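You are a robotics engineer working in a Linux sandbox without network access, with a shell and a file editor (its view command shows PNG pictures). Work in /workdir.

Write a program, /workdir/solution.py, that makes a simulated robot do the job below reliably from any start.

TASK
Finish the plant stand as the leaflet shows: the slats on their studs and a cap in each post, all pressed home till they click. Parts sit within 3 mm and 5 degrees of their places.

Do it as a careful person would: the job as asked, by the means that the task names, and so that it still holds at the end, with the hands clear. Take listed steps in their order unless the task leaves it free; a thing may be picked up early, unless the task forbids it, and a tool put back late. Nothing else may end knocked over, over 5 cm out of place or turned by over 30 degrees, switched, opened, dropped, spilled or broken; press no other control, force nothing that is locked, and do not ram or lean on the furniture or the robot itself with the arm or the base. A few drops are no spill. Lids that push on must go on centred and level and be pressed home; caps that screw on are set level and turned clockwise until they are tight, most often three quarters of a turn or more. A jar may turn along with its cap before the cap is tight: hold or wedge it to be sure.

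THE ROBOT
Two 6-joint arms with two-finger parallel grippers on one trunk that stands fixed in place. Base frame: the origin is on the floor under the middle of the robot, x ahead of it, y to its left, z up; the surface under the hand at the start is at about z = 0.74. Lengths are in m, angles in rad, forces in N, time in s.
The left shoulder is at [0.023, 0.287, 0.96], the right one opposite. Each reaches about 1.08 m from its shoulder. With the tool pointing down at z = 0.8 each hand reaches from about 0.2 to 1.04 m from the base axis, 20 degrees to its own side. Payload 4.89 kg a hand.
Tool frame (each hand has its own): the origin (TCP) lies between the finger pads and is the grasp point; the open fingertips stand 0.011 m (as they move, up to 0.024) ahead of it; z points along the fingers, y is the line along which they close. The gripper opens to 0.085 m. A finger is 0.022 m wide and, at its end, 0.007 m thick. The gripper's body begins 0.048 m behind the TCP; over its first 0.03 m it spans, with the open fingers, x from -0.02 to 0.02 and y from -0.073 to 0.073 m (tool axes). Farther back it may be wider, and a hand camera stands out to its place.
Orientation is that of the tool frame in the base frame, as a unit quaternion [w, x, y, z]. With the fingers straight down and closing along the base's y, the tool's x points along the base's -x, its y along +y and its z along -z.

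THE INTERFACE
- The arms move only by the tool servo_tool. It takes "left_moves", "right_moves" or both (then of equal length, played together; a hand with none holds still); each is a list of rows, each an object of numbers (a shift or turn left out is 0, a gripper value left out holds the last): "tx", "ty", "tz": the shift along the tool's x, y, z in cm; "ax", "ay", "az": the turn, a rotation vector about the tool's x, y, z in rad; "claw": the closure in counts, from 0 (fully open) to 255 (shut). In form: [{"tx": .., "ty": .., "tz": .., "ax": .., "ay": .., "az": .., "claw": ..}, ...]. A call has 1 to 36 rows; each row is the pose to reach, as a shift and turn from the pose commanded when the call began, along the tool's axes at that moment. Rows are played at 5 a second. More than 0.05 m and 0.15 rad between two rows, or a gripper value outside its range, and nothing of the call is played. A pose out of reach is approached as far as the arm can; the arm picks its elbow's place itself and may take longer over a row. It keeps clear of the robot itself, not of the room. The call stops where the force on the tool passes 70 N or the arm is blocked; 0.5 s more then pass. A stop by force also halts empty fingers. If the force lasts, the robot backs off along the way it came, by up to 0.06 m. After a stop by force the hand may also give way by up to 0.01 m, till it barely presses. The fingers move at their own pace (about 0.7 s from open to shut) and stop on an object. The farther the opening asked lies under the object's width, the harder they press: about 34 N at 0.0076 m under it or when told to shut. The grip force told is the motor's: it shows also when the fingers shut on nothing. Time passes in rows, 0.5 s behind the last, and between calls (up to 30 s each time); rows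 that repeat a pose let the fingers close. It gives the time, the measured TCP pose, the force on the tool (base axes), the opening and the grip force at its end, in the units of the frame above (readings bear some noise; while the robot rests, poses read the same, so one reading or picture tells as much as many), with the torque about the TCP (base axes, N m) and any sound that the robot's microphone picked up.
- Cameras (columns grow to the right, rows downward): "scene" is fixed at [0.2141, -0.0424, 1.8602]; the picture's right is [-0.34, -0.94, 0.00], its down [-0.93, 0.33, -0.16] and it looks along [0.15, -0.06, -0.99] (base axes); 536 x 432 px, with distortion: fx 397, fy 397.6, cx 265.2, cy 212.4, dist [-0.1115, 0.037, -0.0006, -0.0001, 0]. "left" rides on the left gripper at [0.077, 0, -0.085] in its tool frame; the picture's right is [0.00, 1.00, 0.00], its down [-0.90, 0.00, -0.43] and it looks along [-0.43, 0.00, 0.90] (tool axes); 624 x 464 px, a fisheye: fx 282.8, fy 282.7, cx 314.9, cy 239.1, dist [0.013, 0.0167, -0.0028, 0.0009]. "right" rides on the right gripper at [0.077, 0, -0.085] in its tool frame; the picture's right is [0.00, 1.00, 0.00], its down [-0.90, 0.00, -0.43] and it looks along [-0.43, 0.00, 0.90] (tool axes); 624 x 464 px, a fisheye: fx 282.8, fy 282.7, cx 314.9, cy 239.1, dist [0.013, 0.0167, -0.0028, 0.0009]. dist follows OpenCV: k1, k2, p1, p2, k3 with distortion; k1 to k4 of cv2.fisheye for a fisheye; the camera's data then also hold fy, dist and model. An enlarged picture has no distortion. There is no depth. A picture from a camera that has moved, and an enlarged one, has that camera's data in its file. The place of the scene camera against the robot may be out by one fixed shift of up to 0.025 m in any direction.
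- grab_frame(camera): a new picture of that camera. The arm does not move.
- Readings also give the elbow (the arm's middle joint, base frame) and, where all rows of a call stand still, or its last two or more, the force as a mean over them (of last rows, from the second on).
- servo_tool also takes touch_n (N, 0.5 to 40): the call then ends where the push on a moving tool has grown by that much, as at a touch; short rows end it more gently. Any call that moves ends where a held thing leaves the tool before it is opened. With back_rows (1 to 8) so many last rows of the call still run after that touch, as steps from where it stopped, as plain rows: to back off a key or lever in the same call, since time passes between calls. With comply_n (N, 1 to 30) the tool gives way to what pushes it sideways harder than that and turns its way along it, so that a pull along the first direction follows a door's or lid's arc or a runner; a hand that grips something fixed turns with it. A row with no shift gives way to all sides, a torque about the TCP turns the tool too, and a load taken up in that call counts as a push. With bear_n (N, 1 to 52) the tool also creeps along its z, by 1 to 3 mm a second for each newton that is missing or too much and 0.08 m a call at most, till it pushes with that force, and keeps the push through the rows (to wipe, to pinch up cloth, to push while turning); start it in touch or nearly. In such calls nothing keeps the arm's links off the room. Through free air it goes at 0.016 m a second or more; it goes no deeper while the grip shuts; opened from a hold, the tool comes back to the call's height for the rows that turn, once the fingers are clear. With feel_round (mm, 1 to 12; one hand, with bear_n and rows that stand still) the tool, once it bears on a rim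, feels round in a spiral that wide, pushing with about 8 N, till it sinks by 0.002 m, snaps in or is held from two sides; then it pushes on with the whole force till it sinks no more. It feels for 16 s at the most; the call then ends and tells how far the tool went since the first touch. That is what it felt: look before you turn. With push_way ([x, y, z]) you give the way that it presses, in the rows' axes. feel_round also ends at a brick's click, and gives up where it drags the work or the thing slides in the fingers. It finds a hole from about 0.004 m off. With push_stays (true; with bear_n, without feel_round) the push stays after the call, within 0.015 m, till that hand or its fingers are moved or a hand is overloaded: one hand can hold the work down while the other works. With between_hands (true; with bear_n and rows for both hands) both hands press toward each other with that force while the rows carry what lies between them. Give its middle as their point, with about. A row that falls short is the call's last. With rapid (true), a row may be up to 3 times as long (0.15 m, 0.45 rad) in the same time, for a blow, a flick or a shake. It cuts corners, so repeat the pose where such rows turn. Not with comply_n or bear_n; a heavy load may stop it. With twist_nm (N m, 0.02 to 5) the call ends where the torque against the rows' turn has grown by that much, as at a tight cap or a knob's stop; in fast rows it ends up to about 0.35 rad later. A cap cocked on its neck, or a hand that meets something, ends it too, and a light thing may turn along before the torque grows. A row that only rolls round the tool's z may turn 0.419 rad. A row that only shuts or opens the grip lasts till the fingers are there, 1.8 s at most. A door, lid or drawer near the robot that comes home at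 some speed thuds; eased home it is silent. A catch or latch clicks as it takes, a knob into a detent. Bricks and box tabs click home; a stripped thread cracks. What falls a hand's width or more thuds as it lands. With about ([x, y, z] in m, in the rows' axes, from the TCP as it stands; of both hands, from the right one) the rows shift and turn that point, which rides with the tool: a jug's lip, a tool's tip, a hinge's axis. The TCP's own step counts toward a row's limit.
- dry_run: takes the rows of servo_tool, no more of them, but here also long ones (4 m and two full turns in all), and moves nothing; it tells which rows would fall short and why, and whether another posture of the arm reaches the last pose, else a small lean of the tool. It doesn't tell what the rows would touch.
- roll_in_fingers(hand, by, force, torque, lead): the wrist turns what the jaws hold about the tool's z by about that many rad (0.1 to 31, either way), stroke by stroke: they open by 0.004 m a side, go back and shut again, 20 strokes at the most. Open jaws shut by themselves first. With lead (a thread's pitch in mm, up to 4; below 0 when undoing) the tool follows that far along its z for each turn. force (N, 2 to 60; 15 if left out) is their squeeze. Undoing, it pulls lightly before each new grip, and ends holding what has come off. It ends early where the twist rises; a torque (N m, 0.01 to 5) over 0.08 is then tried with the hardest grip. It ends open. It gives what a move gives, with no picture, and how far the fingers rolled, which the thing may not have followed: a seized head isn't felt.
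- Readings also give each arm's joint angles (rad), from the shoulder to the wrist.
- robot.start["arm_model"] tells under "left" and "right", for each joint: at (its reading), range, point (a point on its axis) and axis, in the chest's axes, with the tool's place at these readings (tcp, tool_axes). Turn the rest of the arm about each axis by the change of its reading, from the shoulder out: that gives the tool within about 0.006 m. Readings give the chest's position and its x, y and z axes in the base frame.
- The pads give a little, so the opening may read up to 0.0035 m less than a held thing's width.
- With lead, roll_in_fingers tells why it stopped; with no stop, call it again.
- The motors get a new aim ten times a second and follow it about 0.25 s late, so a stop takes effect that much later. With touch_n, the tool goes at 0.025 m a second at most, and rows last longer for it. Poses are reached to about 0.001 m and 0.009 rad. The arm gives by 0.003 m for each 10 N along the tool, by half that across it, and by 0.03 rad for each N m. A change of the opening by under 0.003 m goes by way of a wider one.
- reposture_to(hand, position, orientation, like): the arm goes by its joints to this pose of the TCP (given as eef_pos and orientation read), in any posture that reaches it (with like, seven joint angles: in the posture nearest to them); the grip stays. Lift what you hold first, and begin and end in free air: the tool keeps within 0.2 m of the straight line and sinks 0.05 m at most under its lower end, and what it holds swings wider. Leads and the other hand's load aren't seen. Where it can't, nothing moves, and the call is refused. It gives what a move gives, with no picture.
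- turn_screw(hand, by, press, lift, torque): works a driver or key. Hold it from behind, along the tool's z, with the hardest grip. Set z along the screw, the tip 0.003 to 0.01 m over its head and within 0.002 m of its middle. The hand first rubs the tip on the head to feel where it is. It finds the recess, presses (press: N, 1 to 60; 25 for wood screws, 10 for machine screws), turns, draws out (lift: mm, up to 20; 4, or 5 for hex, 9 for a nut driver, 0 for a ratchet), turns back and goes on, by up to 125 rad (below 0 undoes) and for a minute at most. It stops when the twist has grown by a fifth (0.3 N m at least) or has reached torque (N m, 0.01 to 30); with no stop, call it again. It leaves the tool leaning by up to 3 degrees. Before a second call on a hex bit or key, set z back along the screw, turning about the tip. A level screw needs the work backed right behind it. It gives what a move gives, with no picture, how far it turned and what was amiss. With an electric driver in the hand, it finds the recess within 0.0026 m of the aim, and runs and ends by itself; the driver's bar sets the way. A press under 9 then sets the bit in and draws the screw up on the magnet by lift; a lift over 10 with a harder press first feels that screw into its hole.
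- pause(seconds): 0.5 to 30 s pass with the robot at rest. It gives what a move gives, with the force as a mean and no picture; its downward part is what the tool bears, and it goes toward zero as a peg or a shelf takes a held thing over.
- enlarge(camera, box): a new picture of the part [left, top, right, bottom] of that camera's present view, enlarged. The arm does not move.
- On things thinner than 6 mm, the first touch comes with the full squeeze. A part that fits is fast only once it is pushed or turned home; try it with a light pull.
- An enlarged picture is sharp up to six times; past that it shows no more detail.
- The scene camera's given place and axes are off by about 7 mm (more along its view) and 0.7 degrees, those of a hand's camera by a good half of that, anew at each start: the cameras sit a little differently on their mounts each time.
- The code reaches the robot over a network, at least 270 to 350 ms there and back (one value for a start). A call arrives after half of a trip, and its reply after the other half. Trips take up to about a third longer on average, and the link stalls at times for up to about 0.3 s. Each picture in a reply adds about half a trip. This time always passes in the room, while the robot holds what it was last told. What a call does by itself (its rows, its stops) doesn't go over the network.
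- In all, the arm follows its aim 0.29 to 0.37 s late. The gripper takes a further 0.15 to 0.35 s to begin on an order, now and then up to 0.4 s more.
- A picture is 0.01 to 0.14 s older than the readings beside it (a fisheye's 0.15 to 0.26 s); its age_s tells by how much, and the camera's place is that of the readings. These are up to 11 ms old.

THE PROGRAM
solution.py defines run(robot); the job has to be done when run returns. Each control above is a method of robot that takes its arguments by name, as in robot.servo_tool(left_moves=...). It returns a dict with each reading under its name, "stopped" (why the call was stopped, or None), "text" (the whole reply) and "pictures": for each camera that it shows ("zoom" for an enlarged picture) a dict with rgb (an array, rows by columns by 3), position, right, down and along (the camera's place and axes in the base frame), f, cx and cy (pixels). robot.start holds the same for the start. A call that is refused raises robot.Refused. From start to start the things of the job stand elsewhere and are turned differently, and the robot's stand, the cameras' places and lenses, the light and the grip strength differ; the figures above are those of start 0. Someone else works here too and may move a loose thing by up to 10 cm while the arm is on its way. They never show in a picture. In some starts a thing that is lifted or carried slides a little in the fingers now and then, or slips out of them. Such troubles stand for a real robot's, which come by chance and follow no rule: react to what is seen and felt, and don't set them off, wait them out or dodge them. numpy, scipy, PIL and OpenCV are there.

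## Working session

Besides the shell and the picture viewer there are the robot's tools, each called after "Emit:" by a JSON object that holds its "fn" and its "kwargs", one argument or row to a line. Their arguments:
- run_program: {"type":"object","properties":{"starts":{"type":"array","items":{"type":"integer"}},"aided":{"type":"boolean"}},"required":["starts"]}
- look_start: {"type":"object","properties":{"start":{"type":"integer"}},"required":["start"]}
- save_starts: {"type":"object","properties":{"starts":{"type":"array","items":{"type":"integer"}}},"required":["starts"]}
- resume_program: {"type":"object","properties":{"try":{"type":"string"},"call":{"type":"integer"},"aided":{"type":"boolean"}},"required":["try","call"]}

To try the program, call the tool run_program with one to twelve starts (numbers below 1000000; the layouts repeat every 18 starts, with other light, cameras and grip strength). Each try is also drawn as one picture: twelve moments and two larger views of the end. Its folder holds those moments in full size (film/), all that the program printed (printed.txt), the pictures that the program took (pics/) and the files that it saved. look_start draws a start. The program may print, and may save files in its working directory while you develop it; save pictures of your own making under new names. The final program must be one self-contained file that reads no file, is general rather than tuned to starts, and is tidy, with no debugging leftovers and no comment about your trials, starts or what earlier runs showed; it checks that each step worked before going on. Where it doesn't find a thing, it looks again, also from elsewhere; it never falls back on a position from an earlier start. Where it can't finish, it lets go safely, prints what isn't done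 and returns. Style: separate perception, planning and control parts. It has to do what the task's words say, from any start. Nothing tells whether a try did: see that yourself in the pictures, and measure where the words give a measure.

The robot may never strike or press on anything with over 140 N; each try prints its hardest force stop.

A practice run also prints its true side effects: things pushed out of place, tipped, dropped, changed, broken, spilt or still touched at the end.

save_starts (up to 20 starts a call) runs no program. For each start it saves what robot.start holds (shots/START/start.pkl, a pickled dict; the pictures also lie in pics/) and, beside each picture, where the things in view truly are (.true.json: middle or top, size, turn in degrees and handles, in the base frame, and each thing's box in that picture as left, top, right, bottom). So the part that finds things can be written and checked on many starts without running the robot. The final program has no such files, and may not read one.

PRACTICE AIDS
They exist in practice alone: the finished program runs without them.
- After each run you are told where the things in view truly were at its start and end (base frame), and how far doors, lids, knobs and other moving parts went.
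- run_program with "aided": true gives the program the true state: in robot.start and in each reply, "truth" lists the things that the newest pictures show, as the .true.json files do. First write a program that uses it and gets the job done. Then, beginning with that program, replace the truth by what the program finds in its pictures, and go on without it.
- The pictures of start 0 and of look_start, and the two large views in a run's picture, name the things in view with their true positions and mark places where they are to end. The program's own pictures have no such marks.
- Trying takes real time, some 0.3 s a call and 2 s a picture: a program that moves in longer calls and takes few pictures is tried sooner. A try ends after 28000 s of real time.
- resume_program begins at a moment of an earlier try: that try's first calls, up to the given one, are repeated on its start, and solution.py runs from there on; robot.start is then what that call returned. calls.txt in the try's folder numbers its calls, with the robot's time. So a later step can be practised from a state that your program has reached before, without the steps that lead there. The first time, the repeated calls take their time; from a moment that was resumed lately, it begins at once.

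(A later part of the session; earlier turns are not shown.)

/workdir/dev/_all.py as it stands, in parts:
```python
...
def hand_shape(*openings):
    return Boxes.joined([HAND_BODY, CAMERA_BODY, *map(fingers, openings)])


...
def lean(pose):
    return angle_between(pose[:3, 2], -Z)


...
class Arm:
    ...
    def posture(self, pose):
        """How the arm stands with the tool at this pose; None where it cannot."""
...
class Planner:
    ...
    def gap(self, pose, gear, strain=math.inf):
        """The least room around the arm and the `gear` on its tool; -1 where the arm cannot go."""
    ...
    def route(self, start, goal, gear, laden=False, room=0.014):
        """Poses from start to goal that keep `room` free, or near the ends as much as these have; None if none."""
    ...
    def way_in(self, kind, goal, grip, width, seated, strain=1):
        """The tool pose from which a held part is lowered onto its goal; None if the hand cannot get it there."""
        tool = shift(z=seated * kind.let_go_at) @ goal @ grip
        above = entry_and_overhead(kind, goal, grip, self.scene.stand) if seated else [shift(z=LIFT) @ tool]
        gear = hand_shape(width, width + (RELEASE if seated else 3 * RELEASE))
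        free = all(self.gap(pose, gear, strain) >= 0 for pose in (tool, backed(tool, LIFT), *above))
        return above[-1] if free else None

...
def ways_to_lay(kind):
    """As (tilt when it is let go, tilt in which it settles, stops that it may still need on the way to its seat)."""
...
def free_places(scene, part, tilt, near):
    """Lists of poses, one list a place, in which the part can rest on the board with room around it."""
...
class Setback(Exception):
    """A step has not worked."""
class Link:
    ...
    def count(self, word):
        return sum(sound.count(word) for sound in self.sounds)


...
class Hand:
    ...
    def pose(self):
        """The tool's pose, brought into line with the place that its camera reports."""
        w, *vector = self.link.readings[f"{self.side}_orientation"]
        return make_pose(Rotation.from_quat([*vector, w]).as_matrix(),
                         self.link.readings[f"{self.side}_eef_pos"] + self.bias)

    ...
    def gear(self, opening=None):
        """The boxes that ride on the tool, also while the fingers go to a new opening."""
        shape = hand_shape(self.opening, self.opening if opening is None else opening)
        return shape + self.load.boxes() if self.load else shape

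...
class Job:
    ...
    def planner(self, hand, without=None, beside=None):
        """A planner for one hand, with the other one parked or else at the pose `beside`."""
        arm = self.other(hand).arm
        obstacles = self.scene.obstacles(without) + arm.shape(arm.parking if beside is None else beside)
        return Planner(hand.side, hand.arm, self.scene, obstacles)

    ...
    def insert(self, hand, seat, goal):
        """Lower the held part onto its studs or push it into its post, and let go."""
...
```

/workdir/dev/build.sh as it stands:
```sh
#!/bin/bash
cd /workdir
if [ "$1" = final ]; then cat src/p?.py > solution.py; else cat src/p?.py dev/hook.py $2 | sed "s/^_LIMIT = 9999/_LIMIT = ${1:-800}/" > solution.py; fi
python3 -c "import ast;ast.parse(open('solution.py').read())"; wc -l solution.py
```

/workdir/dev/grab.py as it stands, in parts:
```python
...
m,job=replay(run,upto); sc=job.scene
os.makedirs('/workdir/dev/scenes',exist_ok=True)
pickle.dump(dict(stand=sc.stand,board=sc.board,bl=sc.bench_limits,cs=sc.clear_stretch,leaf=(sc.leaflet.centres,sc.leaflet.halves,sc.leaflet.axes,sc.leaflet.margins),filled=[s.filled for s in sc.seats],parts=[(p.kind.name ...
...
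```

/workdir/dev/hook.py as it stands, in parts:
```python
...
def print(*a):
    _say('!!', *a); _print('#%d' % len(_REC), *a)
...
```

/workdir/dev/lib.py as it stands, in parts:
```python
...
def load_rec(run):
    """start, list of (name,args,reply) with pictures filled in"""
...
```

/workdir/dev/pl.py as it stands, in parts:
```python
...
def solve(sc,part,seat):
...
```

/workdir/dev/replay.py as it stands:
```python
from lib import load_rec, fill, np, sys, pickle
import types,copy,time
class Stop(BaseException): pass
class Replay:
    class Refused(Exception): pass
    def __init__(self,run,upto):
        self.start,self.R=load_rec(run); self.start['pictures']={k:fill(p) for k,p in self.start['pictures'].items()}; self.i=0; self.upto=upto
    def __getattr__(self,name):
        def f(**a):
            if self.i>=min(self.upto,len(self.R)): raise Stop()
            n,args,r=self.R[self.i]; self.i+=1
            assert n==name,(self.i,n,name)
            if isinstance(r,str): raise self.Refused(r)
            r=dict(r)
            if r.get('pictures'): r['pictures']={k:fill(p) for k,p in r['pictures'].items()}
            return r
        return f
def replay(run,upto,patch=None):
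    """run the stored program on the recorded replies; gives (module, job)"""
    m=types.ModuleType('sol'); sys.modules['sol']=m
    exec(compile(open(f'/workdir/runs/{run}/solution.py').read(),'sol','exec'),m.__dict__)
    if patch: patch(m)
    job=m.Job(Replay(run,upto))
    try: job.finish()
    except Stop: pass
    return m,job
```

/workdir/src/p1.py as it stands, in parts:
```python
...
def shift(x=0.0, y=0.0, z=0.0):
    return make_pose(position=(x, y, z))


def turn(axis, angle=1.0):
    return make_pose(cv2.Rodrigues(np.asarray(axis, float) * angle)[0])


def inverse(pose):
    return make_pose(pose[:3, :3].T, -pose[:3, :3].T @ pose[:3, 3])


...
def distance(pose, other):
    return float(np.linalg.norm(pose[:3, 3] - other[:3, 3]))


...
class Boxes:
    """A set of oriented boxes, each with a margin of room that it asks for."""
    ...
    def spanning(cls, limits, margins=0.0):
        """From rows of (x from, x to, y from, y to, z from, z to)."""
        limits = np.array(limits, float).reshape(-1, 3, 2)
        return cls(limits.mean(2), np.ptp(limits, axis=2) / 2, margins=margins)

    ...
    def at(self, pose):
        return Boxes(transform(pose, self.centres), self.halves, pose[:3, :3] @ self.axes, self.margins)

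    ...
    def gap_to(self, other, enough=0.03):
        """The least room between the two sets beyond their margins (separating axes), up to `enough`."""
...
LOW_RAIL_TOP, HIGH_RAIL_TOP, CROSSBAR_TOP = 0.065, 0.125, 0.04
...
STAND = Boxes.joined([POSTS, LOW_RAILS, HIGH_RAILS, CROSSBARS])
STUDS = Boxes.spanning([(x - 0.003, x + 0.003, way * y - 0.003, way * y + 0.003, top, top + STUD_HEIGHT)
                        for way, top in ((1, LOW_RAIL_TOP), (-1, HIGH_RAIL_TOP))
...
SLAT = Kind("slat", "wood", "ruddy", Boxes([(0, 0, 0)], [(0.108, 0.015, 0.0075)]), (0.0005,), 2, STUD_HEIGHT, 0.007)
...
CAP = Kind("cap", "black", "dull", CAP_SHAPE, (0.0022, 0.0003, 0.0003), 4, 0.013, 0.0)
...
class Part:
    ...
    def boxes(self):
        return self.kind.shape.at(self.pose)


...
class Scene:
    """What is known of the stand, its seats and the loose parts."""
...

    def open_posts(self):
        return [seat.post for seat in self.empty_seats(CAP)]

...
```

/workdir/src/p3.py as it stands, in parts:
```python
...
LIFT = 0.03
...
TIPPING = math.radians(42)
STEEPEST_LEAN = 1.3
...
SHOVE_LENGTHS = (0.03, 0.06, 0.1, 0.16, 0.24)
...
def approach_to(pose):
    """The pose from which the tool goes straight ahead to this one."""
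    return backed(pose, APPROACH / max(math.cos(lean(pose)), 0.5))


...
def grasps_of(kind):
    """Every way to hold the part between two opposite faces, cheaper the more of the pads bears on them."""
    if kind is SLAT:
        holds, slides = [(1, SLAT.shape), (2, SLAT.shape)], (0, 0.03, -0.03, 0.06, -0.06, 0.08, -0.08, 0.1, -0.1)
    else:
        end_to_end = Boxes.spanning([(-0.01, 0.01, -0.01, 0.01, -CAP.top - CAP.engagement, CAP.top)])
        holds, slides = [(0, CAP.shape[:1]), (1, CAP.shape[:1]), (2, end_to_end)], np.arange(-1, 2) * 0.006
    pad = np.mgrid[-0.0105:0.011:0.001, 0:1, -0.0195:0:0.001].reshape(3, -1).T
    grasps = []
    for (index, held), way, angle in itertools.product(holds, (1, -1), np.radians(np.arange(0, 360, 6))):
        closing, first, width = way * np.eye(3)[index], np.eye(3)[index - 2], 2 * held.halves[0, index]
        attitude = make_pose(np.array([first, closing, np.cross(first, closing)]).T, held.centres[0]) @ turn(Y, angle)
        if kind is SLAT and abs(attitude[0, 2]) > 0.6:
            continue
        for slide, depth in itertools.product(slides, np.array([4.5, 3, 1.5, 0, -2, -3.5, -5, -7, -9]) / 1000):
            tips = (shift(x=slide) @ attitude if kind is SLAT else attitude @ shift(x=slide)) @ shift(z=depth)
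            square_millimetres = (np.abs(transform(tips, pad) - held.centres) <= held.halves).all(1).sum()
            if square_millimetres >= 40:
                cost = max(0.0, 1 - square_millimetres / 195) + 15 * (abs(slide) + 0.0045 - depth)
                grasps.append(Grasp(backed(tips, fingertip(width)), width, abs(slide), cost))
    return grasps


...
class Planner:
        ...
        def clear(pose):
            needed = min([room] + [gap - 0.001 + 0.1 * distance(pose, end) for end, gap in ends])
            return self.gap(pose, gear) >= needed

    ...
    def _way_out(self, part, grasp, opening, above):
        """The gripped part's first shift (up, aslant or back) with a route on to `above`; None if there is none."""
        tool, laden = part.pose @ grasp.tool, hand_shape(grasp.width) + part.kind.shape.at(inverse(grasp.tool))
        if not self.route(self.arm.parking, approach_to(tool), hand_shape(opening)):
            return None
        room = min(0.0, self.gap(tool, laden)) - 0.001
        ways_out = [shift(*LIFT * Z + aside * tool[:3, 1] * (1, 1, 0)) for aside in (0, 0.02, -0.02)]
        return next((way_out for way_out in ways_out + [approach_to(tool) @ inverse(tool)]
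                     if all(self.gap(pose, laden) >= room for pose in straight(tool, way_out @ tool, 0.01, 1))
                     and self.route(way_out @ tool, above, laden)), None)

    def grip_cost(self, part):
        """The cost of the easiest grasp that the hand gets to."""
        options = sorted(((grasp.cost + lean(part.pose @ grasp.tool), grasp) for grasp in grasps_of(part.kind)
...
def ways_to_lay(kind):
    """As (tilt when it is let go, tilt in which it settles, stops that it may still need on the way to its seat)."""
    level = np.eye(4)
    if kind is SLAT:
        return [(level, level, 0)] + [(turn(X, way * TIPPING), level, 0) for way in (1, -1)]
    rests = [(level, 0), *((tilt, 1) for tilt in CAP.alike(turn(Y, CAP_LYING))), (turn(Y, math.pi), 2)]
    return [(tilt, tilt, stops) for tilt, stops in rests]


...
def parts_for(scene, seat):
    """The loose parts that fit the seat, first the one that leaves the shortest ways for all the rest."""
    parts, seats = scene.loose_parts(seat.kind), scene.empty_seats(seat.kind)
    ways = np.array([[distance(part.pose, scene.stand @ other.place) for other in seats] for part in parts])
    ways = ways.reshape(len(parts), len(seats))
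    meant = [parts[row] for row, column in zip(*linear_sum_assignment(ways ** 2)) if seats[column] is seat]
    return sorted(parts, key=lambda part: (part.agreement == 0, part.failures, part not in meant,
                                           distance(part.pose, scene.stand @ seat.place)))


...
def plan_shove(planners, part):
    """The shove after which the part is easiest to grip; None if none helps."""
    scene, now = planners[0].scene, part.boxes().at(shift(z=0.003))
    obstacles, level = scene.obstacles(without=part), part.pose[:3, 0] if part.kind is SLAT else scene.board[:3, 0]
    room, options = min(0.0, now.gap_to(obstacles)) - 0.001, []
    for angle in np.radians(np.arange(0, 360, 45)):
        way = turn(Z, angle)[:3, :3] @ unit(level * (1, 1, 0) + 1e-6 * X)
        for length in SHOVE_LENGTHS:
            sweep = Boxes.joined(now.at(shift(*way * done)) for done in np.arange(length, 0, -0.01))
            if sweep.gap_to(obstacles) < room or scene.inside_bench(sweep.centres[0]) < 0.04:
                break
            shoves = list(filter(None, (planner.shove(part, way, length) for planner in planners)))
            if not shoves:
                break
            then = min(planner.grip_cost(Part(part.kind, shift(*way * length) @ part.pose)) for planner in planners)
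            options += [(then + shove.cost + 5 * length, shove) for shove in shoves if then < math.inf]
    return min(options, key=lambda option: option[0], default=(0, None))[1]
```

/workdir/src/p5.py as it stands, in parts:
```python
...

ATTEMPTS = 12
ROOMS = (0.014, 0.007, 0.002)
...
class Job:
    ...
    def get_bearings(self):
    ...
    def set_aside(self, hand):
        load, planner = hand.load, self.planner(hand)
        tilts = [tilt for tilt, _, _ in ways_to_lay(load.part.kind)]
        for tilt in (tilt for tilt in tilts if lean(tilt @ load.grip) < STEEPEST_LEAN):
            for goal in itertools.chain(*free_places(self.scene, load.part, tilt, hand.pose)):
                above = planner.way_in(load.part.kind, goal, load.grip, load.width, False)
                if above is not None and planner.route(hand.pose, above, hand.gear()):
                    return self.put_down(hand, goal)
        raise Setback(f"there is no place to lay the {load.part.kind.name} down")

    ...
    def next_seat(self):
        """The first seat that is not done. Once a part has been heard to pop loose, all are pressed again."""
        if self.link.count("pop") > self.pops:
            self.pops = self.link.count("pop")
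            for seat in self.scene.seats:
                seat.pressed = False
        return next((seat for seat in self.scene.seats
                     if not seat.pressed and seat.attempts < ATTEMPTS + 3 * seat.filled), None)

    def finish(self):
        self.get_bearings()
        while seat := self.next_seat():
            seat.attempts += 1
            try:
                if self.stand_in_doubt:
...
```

```bash
cd /workdir; sed -n 216,262p runs/019_start20/log.txt | cut -c1-120; sed -n 245,262p runs/019_start20/calls.txt | cut -c1-160; grep -c "pop" runs/*/log.txt | grep -v ":0"; python3 - <<'E'
import sys; sys.path.insert(0,'dev')
from lib import *
st,R=load_rec('019_start20')
for i in (179,180,214,215,243,244,245,249,250,251,254,255,256):
    n,a,r=R[i-1]
    print(i,n,{k:(len(v) if isinstance(v,list) else v) for k,v in a.items()},r['stopped'],np.round(r['right_eef_pos'],3),np.round(r['left_eef_pos'],3))
E
```

```text
      #260 696.2 ['heard: snap']
#260 feel   F20 left17.0 off[ 0.8  0.1 17. ] f[-0.1  0.1  1.3] 
      #261 698.0 ['heard: pop']
#264 feel   F5 left-0.4 off[-0.1 -0.  -0.4] f[ 0.1  0.2 -1.1] 
      #265 705.7 ['heard: snap']
#265 feel   F20 left17.0 off[ 0.2  0.1 17. ] f[-0.1 -0.4  1.4] 
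      #266 707.5 ['heard: pop']
#269 feel   F5 left-0.3 off[ 0.1  0.1 -0.3] f[-0.5  0.3  0.2] 
      #270 715.4 ['heard: snap']
#270 feel   F20 left17.1 off[-0.2  0.4 17.1] f[0.  0.  2.1] 
      #271 717.2 ['heard: pop']
#274 feel   F5 left0.4 off[ 0.7 -0.1  0.4] f[-0.2 -1.2 -0.1] 
      #275 724.9 ['heard: snap']
#275 feel   F20 left17.1 off[ 0.2  0.4 17.1] f[ 0.5 -0.7  0.9] 
      #276 726.7 ['heard: pop']
#279 feel   F5 left0.7 off[ 0.8 -0.1  0.7] f[ 0.1 -0.2  0.7] 
      #280 734.5 ['heard: snap']
#280 feel   F20 left17.1 off[ 0.  -0.1 17.1] f[-0.7 -0.9  0.9] 
      #281 736.2 ['heard: pop']
#284 feel   F5 left-0.2 off[ 0.6 -0.2 -0.2] f[-0.1 -0.2  0.4] 
      #285 744.1 ['heard: snap']
#285 feel   F20 left16.9 off[ 0.   0.  16.9] f[-0.2  0.4  1.6] 
      #286 745.9 ['heard: pop']
#289 feel   F5 left0.6 off[0.3 0.2 0.6] f[-0.1  0.4  0.3] 
      #290 753.7 ['heard: snap']
#290 feel   F20 left17.1 off[-0.2  0.1 17.1] f[-0.5 -0.4  1.3] 
      #291 755.5 ['heard: pop']
#294 feel   F5 left-0.1 off[ 0.2  0.2 -0.1] f[0.7 0.1 0.1] 
      #295 763.2 ['heard: snap']
#295 feel   F20 left17.1 off[ 0.1 -0.1 17.1] f[0.  0.3 1.9] 
      #296 765.0 ['heard: pop']
#299 feel   F5 left-0.1 off[ 0.  -0.  -0.1] f[0.3 0.2 0.3] 
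      #300 772.9 ['heard: snap']
#300 feel   F20 left17.1 off[-0.1 -0.1 17.1] f[-0.2  0.8  1.3] 
      #301 774.7 ['heard: pop']
#305 feel   F5 left0.1 off[0.4 0.1 0.1] f[-1.4 -0.1  0.6] 
#306 feel   F20 left17.1 off[ 0.   0.  17.1] f[ 0.1 -0.1  0.8] 
#313 measure_part    slat [ 541.1 -384.8  756.8] ag0.84/1.00 n356 [ 540.8 -384.8] z757.3 tilt0 err[0.8 0.2 0.3] yaw0/-90
#313 measure_part    slat [ 541.1 -384.8  756.8] ag0.84/1.00 n356 [ 540.8 -384.8] z757.3 tilt0 err[0.8 0.2 0.3] yaw0/-90
#313 measure_part    cap [ 577.1 -458.6  753.1] ag0.93/0.00 n159 [ 570.8 -458.6] z757.3 tilt0 err[ 0.8  0.4 -0.2] yaw74/
#313 measure_part    cap [ 622.3 -434.3  757.1] ag0.82/0.00 n216 [ 621.8 -434.5] z757.4 tilt0 err[ 0.8  0.5 -0.1] yaw29/
#313 update_parts 3 slats 6 caps 
#313 plan_transfer === low slat 3 None (98s)
#313 plan_shove right behindFalse travel[30.  0.  0.] lean0 (3s)
#316 feel   F3 left-0.8 off[-0.3  0.2 -0.8] f[-0.1  0.  -0.2] 
#317 feel   F2 left5.8 off[-0.2  0.2  5.8] f[ 0.   0.3 -0.3] 
#327 measure_part    slat [369.5  56.7 795.5] ag0.46/0.00 n158 [376.6  54.8] z815.3 tilt169 err[22.6  0.8  5.3] yaw1/91 
245 665.4 s servo_tool
246 667.9 s servo_tool
247 671.1 s servo_tool
248 672.6 s servo_tool
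249 674.7 s servo_tool
250 677.2 s servo_tool
251 679.0 s servo_tool
252 680.6 s servo_tool
253 682.0 s servo_tool
254 684.2 s servo_tool
255 686.7 s servo_tool
256 688.5 s servo_tool
257 690.1 s servo_tool
258 691.4 s servo_tool
259 693.6 s servo_tool
260 696.2 s servo_tool
261 698.0 s servo_tool
262 699.6 s servo_tool
runs/012_start16/log.txt:2
runs/012_start17/log.txt:2
runs/019_start20/log.txt:14
runs/019_start6/log.txt:1
179 servo_tool {'left_moves': 14, 'touch_n': 3} None [ 0.498 -0.481  1.2  ] [0.661 0.056 0.842]
180 servo_tool {'left_moves': 35, 'touch_n': 3.5} None [ 0.498 -0.481  1.2  ] [0.494 0.055 0.842]Traceback (most recent call last):
  File "<stdin>", line 6, in <module>
KeyError: 'right_eef_pos'
```

```bash
cd /workdir; for r in 012_start16 012_start17 019_start6; do echo == $r; grep -n -B3 -A5 "pop" runs/$r/log.txt | cut -c1-150 | head -34; done; python3 - <<'E'
import sys; sys.path.insert(0,'dev')
from lib import *
st,R=load_rec('019_start20')
for i in (186,187,192,214,215,243,244,245,249,250,251,254,255,256):
    n,a,r=R[i-1]
    print(i,n,{k:(len(v) if isinstance(v,list) else v) for k,v in a.items()},r['stopped'],[np.round(r[k],3) for k in('right_eef_pos','left_eef_pos') if k in r])
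E
```

```text
== 012_start16
81-#126 feel   F5 left1.0 off[ 0.2 -0.2  1. ] f[-1.3  1.   3.7] 
82-      #127 333.7 ['heard: snap']
83-#127 feel   F16 left5.8 off[-0.4  0.6  5.8] f[-6.2  1.6 18.6] 
84:      #128 336.8 ['heard: pop, pop']
85-#128 set_opening   33.6 -> 34.3 f[0.  0.7 0.1] 
86-#132 feel   F5 left-0.3 off[ 0.8 -0.2 -0.3] f[ 0.   0.1 -0.1] 
87-#133 feel   F20 left18.1 off[ 0.  -0.3 18.1] f[-0.2 -0.1  2.4] 
88-#134 feel   F30 left23.1 off[ 0.   0.  23.1] f[0.  0.2 1.5] 
89-#135 feel   F40 left28.1 off[-0.2 -0.1 28.1] f[-0.3 -0.8  1.9] 
--
143-#217 feel   F5 left1.1 off[0.7 0.1 1.1] f[-2.8 -1.4  0.6] 
144-      #218 542.0 ['heard: snap']
145-#218 feel   F16 left5.6 off[-0.6 -0.5  5.6] f[ 0.  -0.2 -1.1] 
146:      #219 543.7 ['heard: pop, pop']
147-#219 set_opening   33.4 -> 33.1 f[ 0.2  0.1 -0.3] 
148-#224 feel   F5 left0.3 off[0.4 0.2 0.3] f[ 0.2 -1.   0.2] 
149-#225 feel   F20 left17.3 off[-0.9  0.1 17.3] f[ 0.2 -0.2  0.7] 
150-#226 feel   F30 left22.3 off[ 0.   0.  22.3] f[0.7 0.  1.1] 
151-#227 feel   F40 left27.3 off[ 0.9  0.2 27.3] f[-2.1 -0.5  2.2] 
== 012_start17
220-#339 feel   F5 left0.9 off[-1.  -0.8  1. ] f[0.8 3.3 2.7] 
221-      #340 830.9 ['heard: snap']
222-#340 feel   F16 left4.7 off[0.5 0.3 4.7] f[-0.5  3.9 13.4] 
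223:      #341 833.3 ['heard: pop, pop']
224-#341 set_opening   33.5 -> 33.1 f[ 1.   0.7 -0.2] 
225-#346 feel   F5 left-0.1 off[ 0.2  0.2 -0.1] f[-0.5  0.5  0.3] 
226-#347 feel   F20 left17.7 off[ 0.2  0.  17.7] f[ 0.3 -1.1  1.4] 
227-#348 feel   F30 left22.7 off[-0.1  0.  22.7] f[0.8 0.5 0.4] 
228-#349 feel   F40 left27.7 off[ 0.1  0.2 27.7] f[0.7 0.2 1.8] 
--
291-#450 feel   F5 left0.8 off[-0.4  0.4  0.9] f[-0.1 -0.2  0.4] 
292-      #451 1068.0 ['heard: snap']
293-#451 feel   F16 left5.4 off[-0.2 -0.6  5.4] f[-4.1 -6.1 13.3] 
294:      #452 1070.2 ['heard: pop, pop']
295-#452 set_opening   33.6 -> 34.2 f[ 0.8 -0.1  0.3] 
296-#456 feel   F5 left-0.0 off[ 0.   0.3 -0. ] f[ 0.3 -0.1 -0.4] 
297-#457 feel   F20 left17.5 off[ 0.   0.  17.5] f[-0.1 -0.2  1.5] 
298-#458 feel   F30 left22.5 off[-0.2 -0.4 22.5] f[-0.3 -0.7  1.4] 
299-#459 feel   F40 left27.5 off[ 0.   0.1 27.5] f[0.4 1.4 2.6] 
== 019_start6
99-#149 measure_held ag0.86/1.00 n92 d[ 0.4 -0.   0.2 -0.2 -2.8  0.8] err[ 0.4  0.5 -0.7] yaw-45/-135 tilt0/0 
100-#150 feel   F8 left1.0 off[ 0.5 -0.5 -1. ] f[-0.6 -1.3 -0.3] 
101-@@ TEST drop low slat 3 [-24.2  12.2   7.6]
102:      #152 405.2 ['heard: pop']
103-!! low slat 3: the slat has left the fingers
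104-#162 measure_part    cap [678.3  81.1 766.8] ag0.81/0.00 n370 [678.9  81.6] z766.7 tilt0 err[-0.1 -0.4 -0.8] yaw71/-109 tilt0/0 
105-#162 measure_part    cap [614.3 -52.9 766.8] ag0.99/0.00 n278 [619.  -55.3] z766.7 tilt0 err[-0.  -0.3 -0.8] yaw46/-45 tilt0/0 
106-#162 measure_part    slat [809.1 -33.3 756.7] ag0.27/0.00 n310 [803.3 -48. ] z786.7 tilt161 err[-11.7 -42.  -36.3] yaw131/45 tilt161/0 
107-#162 update_parts 2 slats 6 caps (4s)
186 servo_tool {'left_moves': 6, 'touch_n': 5.0} None [array([ 0.498, -0.481,  1.2  ]), array([0.53 , 0.027, 0.857])]
187 servo_tool {'left_moves': 12, 'touch_n': 20.0} stopped in row 8 (left hand): the force on the tool changed by as much as was asked; the commanded pose now lies on the row's line, as far along as the tool got [array([ 0.498, -0.481,  1.2  ]), array([0.53 , 0.027, 0.854])]
192 servo_tool {'left_moves': 6, 'touch_n': 5.0} None [array([ 0.498, -0.481,  1.2  ]), array([0.53 , 0.123, 0.858])]
214 grab_frame {'camera': 'right'} None []
215 servo_tool {'right_moves': 9} None [array([0.53 , 0.075, 0.865]), array([0.5  , 0.48 , 1.201])]
243 grab_frame {'camera': 'right'} None []
244 servo_tool {'right_moves': 35, 'touch_n': 3} stopped in row 16 (right hand): the force on the tool changed by as much as was asked; the commanded pose now lies on the row's line, as far along as the tool got [array([0.479, 0.075, 0.857]), array([0.5  , 0.48 , 1.201])]
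245 servo_tool {'right_moves': 2} None [array([0.479, 0.075, 0.857]), array([0.5  , 0.48 , 1.201])]
249 servo_tool {'right_moves': 6, 'touch_n': 5.0} None [array([0.526, 0.028, 0.857]), array([0.5  , 0.48 , 1.201])]
250 servo_tool {'right_moves': 12, 'touch_n': 20.0} stopped in row 8 (right hand): the force on the tool changed by as much as was asked; the commanded pose now lies on the row's line, as far along as the tool got [array([0.526, 0.028, 0.854]), array([0.5  , 0.48 , 1.201])]
251 servo_tool {'right_moves': 4} None [array([0.526, 0.028, 0.874]), array([0.5  , 0.48 , 1.201])]
254 servo_tool {'right_moves': 6, 'touch_n': 5.0} None [array([0.527, 0.027, 0.858]), array([0.5  , 0.48 , 1.201])]
255 servo_tool {'right_moves': 12, 'touch_n': 20.0} stopped in row 9 (right hand): the force on the tool changed by as much as was asked; the commanded pose now lies on the row's line, as far along as the tool got [array([0.527, 0.028, 0.854]), array([0.5  , 0.48 , 1.201])]
256 servo_tool {'right_moves': 4} None [array([0.527, 0.027, 0.875]), array([0.5  , 0.48 , 1.201])]
```

```bash
cd /workdir; cat > /tmp/t1.py <<'E'
import sys; sys.path.insert(0,'/workdir/dev')
from replay import *
m,job=replay('019_start20',243)
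np.set_printoptions(precision=4,suppress=True)
hand=job.active; load=hand.load; P=job.planner(hand)
print(hand.pose, load.grip, hand.opening, P.gap(hand.pose,hand.gear()))
for tilt,_,_ in m.ways_to_lay(load.part.kind):
    G=m.free_places(job.scene,load.part,tilt,hand.pose)
    print('lean',m.lean(tilt@load.grip),len(G))
    for goal in sum(G,[]):
        above=P.way_in(load.part.kind,goal,load.grip,load.width,False)
        tool=goal@load.grip; po=P.arm.posture(tool)
        print(goal[:3,3],above is not None, po and round(po.strain,2), P.gap(tool,m.hand_shape(.03,.043)), above is not None and bool(P.route(hand.pose,above,hand.gear())))
E
python3 /tmp/t1.py 2>&1 | grep -v "^#" | tail -40
```

```text
[[-0.9075 -0.0145  0.4197  0.4803]
 [-0.0128  0.9999  0.0069  0.076 ]
 [-0.4198  0.0009 -0.9076  0.9344]
 [ 0.      0.      0.      1.    ]] [[-0.909   0.      0.4168 -0.0092]
 [ 0.      1.     -0.      0.0005]
 [-0.4168 -0.     -0.909   0.0149]
 [ 0.      0.      0.      1.    ]] 0.0298 0.03
lean 0.42988993514810564 4
[0.5258 0.2704 0.7573] False 0.0 -0.004670909717179153 False
[0.5258 0.2704 0.7573] False 1.01 -0.004670909717179153 False
[ 0.4873 -0.2897  0.7573] False 0.97 -0.004670909717179153 False
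[ 0.4873 -0.2897  0.7573] False None -1.0 False
[ 0.3669 -0.13    0.7573] False 0.94 -0.021198787584594446 False
[ 0.3669 -0.13    0.7573] False 0.31 -0.01598236255713461 False
[ 0.3673 -0.29    0.7573] False 1.23 -0.004670909717179153 False
[ 0.3673 -0.29    0.7573] False 0.67 -0.004670909717179153 False
lean 0.8290776776703384 4
[0.5258 0.2704 0.7654] False 0.0 -0.05270690778813172 False
[0.5258 0.2704 0.7654] False None -1.0 False
[ 0.4873 -0.2897  0.7654] False 1.19 -0.011345880741721416 False
[ 0.4873 -0.2897  0.7654] False 0.62 -0.019279412964298907 False
[ 0.3669 -0.13    0.7654] False 0.0 -0.051375344386482814 False
[ 0.3669 -0.13    0.7654] False 0.7 -0.016630926408176067 False
[ 0.3673 -0.29    0.7654] False 0.0 -0.011345880741721416 False
[ 0.3673 -0.29    0.7654] False 1.32 -0.011345880741721416 False
lean 0.829155787640533 4
[0.5258 0.2704 0.7654] False None -1.0 False
[0.5258 0.2704 0.7654] False 0.88 -0.02201412066267422 False
[ 0.4873 -0.2897  0.7654] False 0.41 -0.05534893332274319 False
[ 0.4873 -0.2897  0.7654] False 0.58 -0.012080686155994388 False
[ 0.3669 -0.13    0.7654] False None -1.0 False
[ 0.3669 -0.13    0.7654] False 0.0 -0.04285345045142481 False
[ 0.3673 -0.29    0.7654] False None -1.0 False
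[ 0.3673 -0.29    0.7654] False 0.0 -0.03313949019563379 False
```

```bash
cd /workdir; cp -r src /tmp/src_v6; python3 - <<'E'
import re
def sub(f,a,b):
    s=open(f).read(); assert s.count(a)==1,(f,a,s.count(a)); open(f,'w').write(s.replace(a,b))
# end-on grasps
sub('src/p3.py','''        if kind is SLAT and abs(attitude[0, 2]) > 0.6:
            continue
        for slide, depth in itertools.product(slides, np.array([4.5, 3, 1.5, 0, -2, -3.5, -5, -7, -9]) / 1000):
''','''        lengthwise = attitude[0, 2] if kind is SLAT else 0
        spots = [slide for slide in slides if abs(lengthwise) < 0.6 or slide * np.sign(lengthwise) <= -0.08]
        for slide, depth in itertools.product(spots, np.array([4.5, 3, 1.5, 0, -2, -3.5, -5, -7, -9]) / 1000):
''')
sub('src/p3.py','''        return [(level, level, 0)] + [(turn(X, way * TIPPING), level, 0) for way in (1, -1)]
''','''        return [(level, level, 0)] + [(turn(axis, TIPPING), level, 0) for axis in (X, -X, Y, -Y)]
''')
sub('src/p3.py','''        """The gripped part's first shift (up, aslant or back) with a route on to `above`; None if there is none."""
''','''        """The gripped part's first shift (up, aslant, back or endwise) with a route on to `above`, if there is one."""
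''')
sub('src/p3.py','''        ways_out = [shift(*LIFT * Z + aside * tool[:3, 1] * (1, 1, 0)) for aside in (0, 0.02, -0.02)]
        return next((way_out for way_out in ways_out + [approach_to(tool) @ inverse(tool)]
''','''        ways_out = [shift(*LIFT * Z + aside * tool[:3, 1] * (1, 1, 0)) for aside in (0, 0.02, -0.02)]
        ways_out.append(approach_to(tool) @ inverse(tool))
        if part.kind is SLAT:
            endwise = math.copysign(1, grasp.tool[0, 3]) * part.pose[:3, 0]
            ways_out += [shift(*length * (endwise + 0.03 * Z)) for length in (0.1, 0.2)]
        return next((way_out for way_out in ways_out
''')
sub('src/p3.py','''        for length in SHOVE_LENGTHS:
''','''        for length in SHOVE_LENGTHS[:2] if scene.lies_on_stand(part) else SHOVE_LENGTHS:
''')
sub('src/p3.py','''    """The loose parts that fit the seat, first the one that leaves the shortest ways for all the rest."""
''','''    """The loose parts that fit the seat: any that lies on the stand, then the one that leaves the shortest ways."""
''')
sub('src/p3.py','''    return sorted(parts, key=lambda part: (part.agreement == 0, part.failures, part not in meant,
                                           distance(part.pose, scene.stand @ seat.place)))
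''','''    return sorted(parts, key=lambda part: (part.agreement == 0, not scene.lies_on_stand(part), part.failures,
                                           part not in meant, distance(part.pose, scene.stand @ seat.place)))
''')
sub('src/p1.py','''    def open_posts(self):
''','''    def lies_on_stand(self, part):
        """Whether a loose part reaches up to the rails within the stand's outline, and so is in the others' way."""
        return part.boxes().gap_to(OVER_STAND.at(self.stand)) < 0

    def open_posts(self):
''')
sub('src/p1.py','''STUDS = Boxes.spanning(''','''OVER_STAND = Boxes.spanning([(-0.11, 0.11, -0.185, 0.185, CROSSBAR_TOP, 0.3)])
STUDS = Boxes.spanning(''')
sub('src/p5.py','''        for tilt in (tilt for tilt in tilts if lean(tilt @ load.grip) < STEEPEST_LEAN):
            for goal in itertools.chain(*free_places(self.scene, load.part, tilt, hand.pose)):
                above = planner.way_in(load.part.kind, goal, load.grip, load.width, False)
''','''        tilts = [tilt for tilt in tilts if lean(tilt @ load.grip) < STEEPEST_LEAN]
        for tilt, rise in itertools.product(tilts, (0, 0.006, 0.015)):
            for place in itertools.chain(*free_places(self.scene, load.part, tilt, hand.pose)):
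                goal = shift(z=rise) @ place
                above = planner.way_in(load.part.kind, goal, load.grip, load.width, False)
''')
sub('src/p5.py','''        """The first seat that is not done. Once a part has been heard to pop loose, all are pressed again."""
        if self.link.count("pop") > self.pops:
            self.pops = self.link.count("pop")
            for seat in self.scene.seats:
                seat.pressed = False
        return next((seat for seat in self.scene.seats
                     if not seat.pressed and seat.attempts < ATTEMPTS + 3 * seat.filled), None)

    def finish(self):
        self.get_bearings()
        while seat := self.next_seat():
            seat.attempts += 1
''','''        """The first seat that is not done. After a pop has been heard, all are pressed again once they are clear."""
        scene = self.scene
        if self.link.count("pop") > self.pops and not self.fallen and not any(map(scene.lies_on_stand, scene.parts)):
            self.pops = self.link.count("pop")
            for seat in scene.seats:
                seat.pressed = False
        return next((seat for seat in scene.seats if not seat.pressed), None)

    def finish(self):
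        self.get_bearings()
        while seat := self.next_seat():
            if seat.attempts >= ATTEMPTS + 4 * seat.filled:
                raise Setback(f"{seat.name} cannot be done")
            seat.attempts += 1
''')
sub('src/p5.py','ATTEMPTS = 12','ATTEMPTS = 14')
E
cat dev/lib.py | head -20
cat > dev/fs.py <<'E'
from pl import *
import glob
# recorded fallen-part scenes
def load_scene(f):
    d=pickle.load(open(f,'rb')); sc=Scene(d['stand']); sc.board=d['board']; sc.bench_limits=d['bl']; sc.clear_stretch=d['cs']; sc.leaflet=Boxes(*d['leaf'])
    for s,x in zip(sc.seats,d['filled']): s.filled=x
    sc.parts=[Part(SLAT if k=='slat' else CAP,p,a) for k,p,a in d['parts']]
    return sc
if __name__=='__main__':
    print(len(grasps_of(SLAT)))
    for f in sorted(glob.glob('/workdir/dev/scenes/*.pkl')):
        sc=load_scene(f); seat=next(s for s in sc.seats if not s.filled); part=parts_for(sc,seat)[0]; t=time.time()
        print(f[-22:],sc.lies_on_stand(part),solve(sc,part,seat),'%.0fs'%(time.time()-t),flush=True)
E
python3 dev/fs.py
```

```text
import sys,glob,pickle,json,time,os
src=''.join(open(f).read() for f in sorted(glob.glob('/workdir/src/p?.py')))
if open('/workdir/dev/_all.py').read()!=src:
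    open(f'/tmp/_all{os.getpid()}.py','w').write(src); os.system(f'cp /tmp/_all{os.getpid()}.py /workdir/dev/_t{os.getpid()} && mv /workdir/dev/_t{os.getpid()} /workdir/dev/_all.py')
sys.path.insert(0,'/workdir/dev')
from _all import *
np.set_printoptions(precision=4,suppress=True,linewidth=170)
def truth(s):
    th={}
    for k in (s%18,s%18+18):
      for c in ['scene','left','right']:
        for t in json.load(open(f'/workdir/shots/{k}/pics/000_{c}.true.json'))['things']: th[(t['name'],tuple(t['centre']))]=t
    return list(th.values())
def true_stand(s):
    fr=[t for t in truth(s) if t['name']=='stand frame'][0]
    return shift(*fr['centre'][:2],.75)@turn(Z,np.radians(fr['yaw']+90))
def q2R(q): return Rotation.from_quat([*q[1:],q[0]]).as_matrix()
def draw_boxes(im,view,boxes,col=(0,0,255),k=1):
    for c in boxes.corners():
        for i in range(8):
9904
es/019_start11_305.pkl True r stage lean12 [ 63. -23.  77.] sl80 2s
es/019_start20_175.pkl True push[68.  0.] l0 r stage lean53 [ 0.  0. 30.] sl80 30s
nes/019_start6_370.pkl True r stage lean48 [-139.   60.  136.] sl100 8s
```

```bash
cd /workdir; cat > dev/grab.py <<'E'
from replay import *
# store the job's state at a call of a run as plain arrays
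import os
run,upto=sys.argv[1],int(sys.argv[2])
m,job=replay(run,upto); sc=job.scene
os.makedirs('/workdir/dev/scenes',exist_ok=True)
rd={k:v for k,v in job.link.readings.items() if k not in('pictures','truth','text')}
pickle.dump(dict(stand=sc.stand,board=sc.board,bl=sc.bench_limits,cs=sc.clear_stretch,leaf=(sc.leaflet.centres,sc.leaflet.halves,np.array(sc.leaflet.axes),np.array(sc.leaflet.margins)),filled=[s.filled for s in sc.seats],parts=[(p.kind.name,p.pose,p.agreement) for p in sc.parts],
  readings=rd,hands={k:(h.cast,h.mount_error,h.bias) for k,h in job.hands.items()},active=job.active.side),open(f'/workdir/dev/scenes/{run}_{upto}.pkl','wb'))
for p in sc.parts:
    l=m.inverse(sc.stand)@p.pose; print(run,p.kind.name,(l[:3,3]*1000).round(),l[:3,0].round(2),l[:3,2].round(2))
E
cat > dev/mkresume.sh <<'E'
#!/bin/bash
# dev/mkresume.sh SCENE LIMIT SEATS : build a solution that goes on from a stored state
cd /workdir
cat > /tmp/x_resume.py <<F


import base64 as _b64
_D = _pickle.loads(_b64.b64decode('$(base64 -w0 dev/scenes/$1.pkl)'))
_init = Job.__init__
def _init2(self, robot):
    pics = {k: robot.grab_frame(camera=k)['pictures'][k] for k in ('left', 'right')}
    robot.start = {**_D['readings'], **robot.start, 'pictures': pics}
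    _init(self, robot)
def _gb(self):
    d = _D; sc = self.scene = Scene(d['stand']); sc.board = d['board']; sc.bench_limits = d['bl']; sc.clear_stretch = d['cs']; sc.leaflet = Boxes(*d['leaf'])
    for s, x in zip(sc.seats, d['filled']): s.filled = s.pressed = s.clicked = x
    sc.parts = [Part(SLAT if k == 'slat' else CAP, p, a) for k, p, a in d['parts']]
    for k, h in self.hands.items(): h.cast, h.mount_error, h.bias = d['hands'][k]
    self.active = self.hands[d['active']]
_ns = Job.next_seat
Job.next_seat = lambda self: None if all(s.pressed for s in self.scene.seats[:$3]) else _ns(self)
Job.__init__, Job.get_bearings = _init2, _gb
F
dev/build.sh $2 /tmp/x_resume.py
E
chmod +x dev/mkresume.sh
(python3 dev/grab.py 019_start6 370 > /tmp/g1.txt 2>&1 &) ; python3 dev/grab.py 019_start11 305 > /tmp/g2.txt 2>&1;  python3 dev/grab.py 019_start20 175 > /tmp/g3.txt 2>&1; sleep 5; ls -la dev/scenes; dev/mkresume.sh 019_start11_305 300 6
```

```text
total 32
drwxr-xr-x 2 agent agent 4096 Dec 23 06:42 .
drwxr-xr-x 3 agent agent 4096 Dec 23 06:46 ..
-rw-r--r-- 1 agent agent 7767 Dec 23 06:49 019_start11_305.pkl
-rw-r--r-- 1 agent agent 7679 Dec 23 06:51 019_start20_175.pkl
-rw-r--r-- 1 agent agent 7697 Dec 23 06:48 019_start6_370.pkl
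2295 solution.py
```

Emit:
{"fn": "resume_program", "kwargs": {
  "try": "019_start11",
  "call": 305,
  "aided": true
}}

```text
start 11: the program ran to its end; ended at 976 s after 73 calls; force stops 0; side effects: none; picture: runs/020_start11/film.png
truly, at the start (base frame, m): wooden slat middle [0.902, 0.067, 0.757], turned -135.0 degrees; wooden slat middle [0.948, 0.113, 0.757], turned -135.0 degrees; wooden slat middle [0.994, 0.159, 0.757], turned -135.0 degrees; wooden slat middle [0.555, -0.279, 0.757], turned -135.0 degrees; wooden slat middle [0.509, -0.325, 0.757], turned -135.0 degrees; wooden slat middle [0.478, -0.449, 0.754], turned -135.0 degrees; square tube cap middle [0.939, 0.314, 0.751], turned 106.0 degrees; square tube cap middle [1.032, 0.203, 0.751], turned -162.0 degrees; square tube cap middle [0.701, 0.108, 0.761], turned -88.0 degrees; square tube cap middle [0.275, -0.234, 0.752], turned -37.0 degrees; square tube cap middle [0.523, -0.083, 0.761], turned -173.0 degrees; square tube cap middle [0.384, -0.127, 0.752], turned 54.0 degrees; stand frame middle [0.721, -0.099, 0.823], turned -135.0 degrees; stand parts board middle [0.704, -0.081, 0.745], turned -135.0 degrees; stand leaflet middle [0.944, -0.259, 0.873], turned -133.0 degrees
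truly, at the end (base frame, m): wooden slat middle [0.661, -0.159, 0.883], turned -135.0 degrees; wooden slat middle [0.815, -0.006, 0.823], turned -135.0 degrees; wooden slat middle [0.748, -0.072, 0.823], turned -135.0 degrees; wooden slat middle [0.694, -0.126, 0.883], turned -135.0 degrees; wooden slat middle [0.781, -0.039, 0.823], turned -135.0 degrees; wooden slat middle [0.628, -0.192, 0.883], turned -135.0 degrees; square tube cap middle [0.939, 0.314, 0.751], turned 106.0 degrees; square tube cap middle [1.032, 0.203, 0.751], turned -162.0 degrees; square tube cap middle [0.701, 0.108, 0.761], turned -88.0 degrees; square tube cap middle [0.275, -0.234, 0.752], turned -37.0 degrees; square tube cap middle [0.561, -0.111, 0.761], turned -144.0 degrees; square tube cap middle [0.384, -0.127, 0.752], turned 54.0 degrees
truly, parts that move: fittings carton right bottom flap turns from 90 (shut) to 0 (open) degrees: -0 at the start, -0 to -0 on the way, -0 at the end
#71 Not mounted: cap 1, cap 2, cap 3, cap 4, cap 5, cap 6
calls 71
```

```bash
cd /workdir; grep "plan_\|!!\|heard" runs/020_start11/log.txt | cut -c1-150; dev/mkresume.sh 019_start6_370 300 6
```

```text
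#4 plan_transfer === high slat 3 right stage[ 521.2 -295. ] lean18/30 open52 cost2.34 
      #12 842.5 ['heard: pop']
      #41 909.3 ['heard: snap']
#52 plan_transfer === high slat 3 right seat lean0/0 open52 cost0.02 
      #69 969.3 ['heard: snap']
!! Not mounted: cap 1, cap 2, cap 3, cap 4, cap 5, cap 6
2295 solution.py
```

Emit:
{"fn": "resume_program", "kwargs": {
  "try": "019_start6",
  "call": 370,
  "aided": true
}}

```text
start 6: the program ran to its end; ended at 1501 s after 170 calls; force stops 0; side effects: ps plug3 on the floor; ps plug4 on the floor; picture: runs/021_start6/film.png
truly, at the start (base frame, m): wooden slat middle [0.902, 0.067, 0.757], turned -135.0 degrees; wooden slat middle [0.948, 0.113, 0.757], turned -135.0 degrees; wooden slat middle [0.971, 0.285, 0.747], turned 45.0 degrees; wooden slat middle [0.555, -0.279, 0.757], turned -135.0 degrees; wooden slat middle [0.509, -0.325, 0.757], turned -135.0 degrees; wooden slat middle [0.37, -0.349, 0.754], turned 54.0 degrees; square tube cap middle [0.813, 0.31, 0.752], turned -84.0 degrees; square tube cap middle [0.984, 0.2, 0.761], turned 31.0 degrees; square tube cap middle [0.679, 0.082, 0.761], turned -109.0 degrees; square tube cap middle [0.438, -0.127, 0.761], turned 31.0 degrees; square tube cap middle [0.431, -0.195, 0.761], turned -162.0 degrees; square tube cap middle [0.595, -0.032, 0.761], turned -50.0 degrees; stand frame middle [0.721, -0.099, 0.823], turned -135.0 degrees; stand leaflet middle [0.856, -0.383, 0.873], turned -141.0 degrees
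truly, at the end (base frame, m): wooden slat middle [0.748, -0.072, 0.823], turned -135.0 degrees; wooden slat middle [0.781, -0.039, 0.823], turned -135.0 degrees; wooden slat middle [0.815, -0.006, 0.822], turned 45.0 degrees; wooden slat middle [0.561, -0.376, 0.757], turned 47.0 degrees; wooden slat middle [0.694, -0.126, 0.883], turned -135.0 degrees; wooden slat middle [0.628, -0.193, 0.883], turned 45.0 degrees; square tube cap middle [0.813, 0.31, 0.752], turned -84.0 degrees; square tube cap middle [0.984, 0.2, 0.761], turned 31.0 degrees; square tube cap middle [0.679, 0.082, 0.761], turned -109.0 degrees; square tube cap middle [0.635, 0.827, 0.012], turned 80.0 degrees; square tube cap middle [0.256, 0.03, 0.012], turned 46.0 degrees; square tube cap middle [0.619, -0.055, 0.761], turned -45.0 degrees
truly, parts that move: fittings carton right bottom flap turns from 90 (shut) to 0 (open) degrees: -0 at the start, -0 to -0 on the way, -0 at the end; fittings carton right wall turns from 90 (shut) to 0 (open) degrees: 2 at the start, 2 to 2 on the way, 2 at the end; fittings carton back bottom flap turns from 90 (shut) to 0 (open) degrees: 0 at the start, 0 to 0 on the way, 0 at the end
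#36 high slat 3: the fingers met something on their way to the slat
#167 The job stops: high slat 3 cannot be done
#168 Not mounted: high slat 3, cap 1, cap 2, cap 3, cap 4, cap 5, cap 6
calls 168
```

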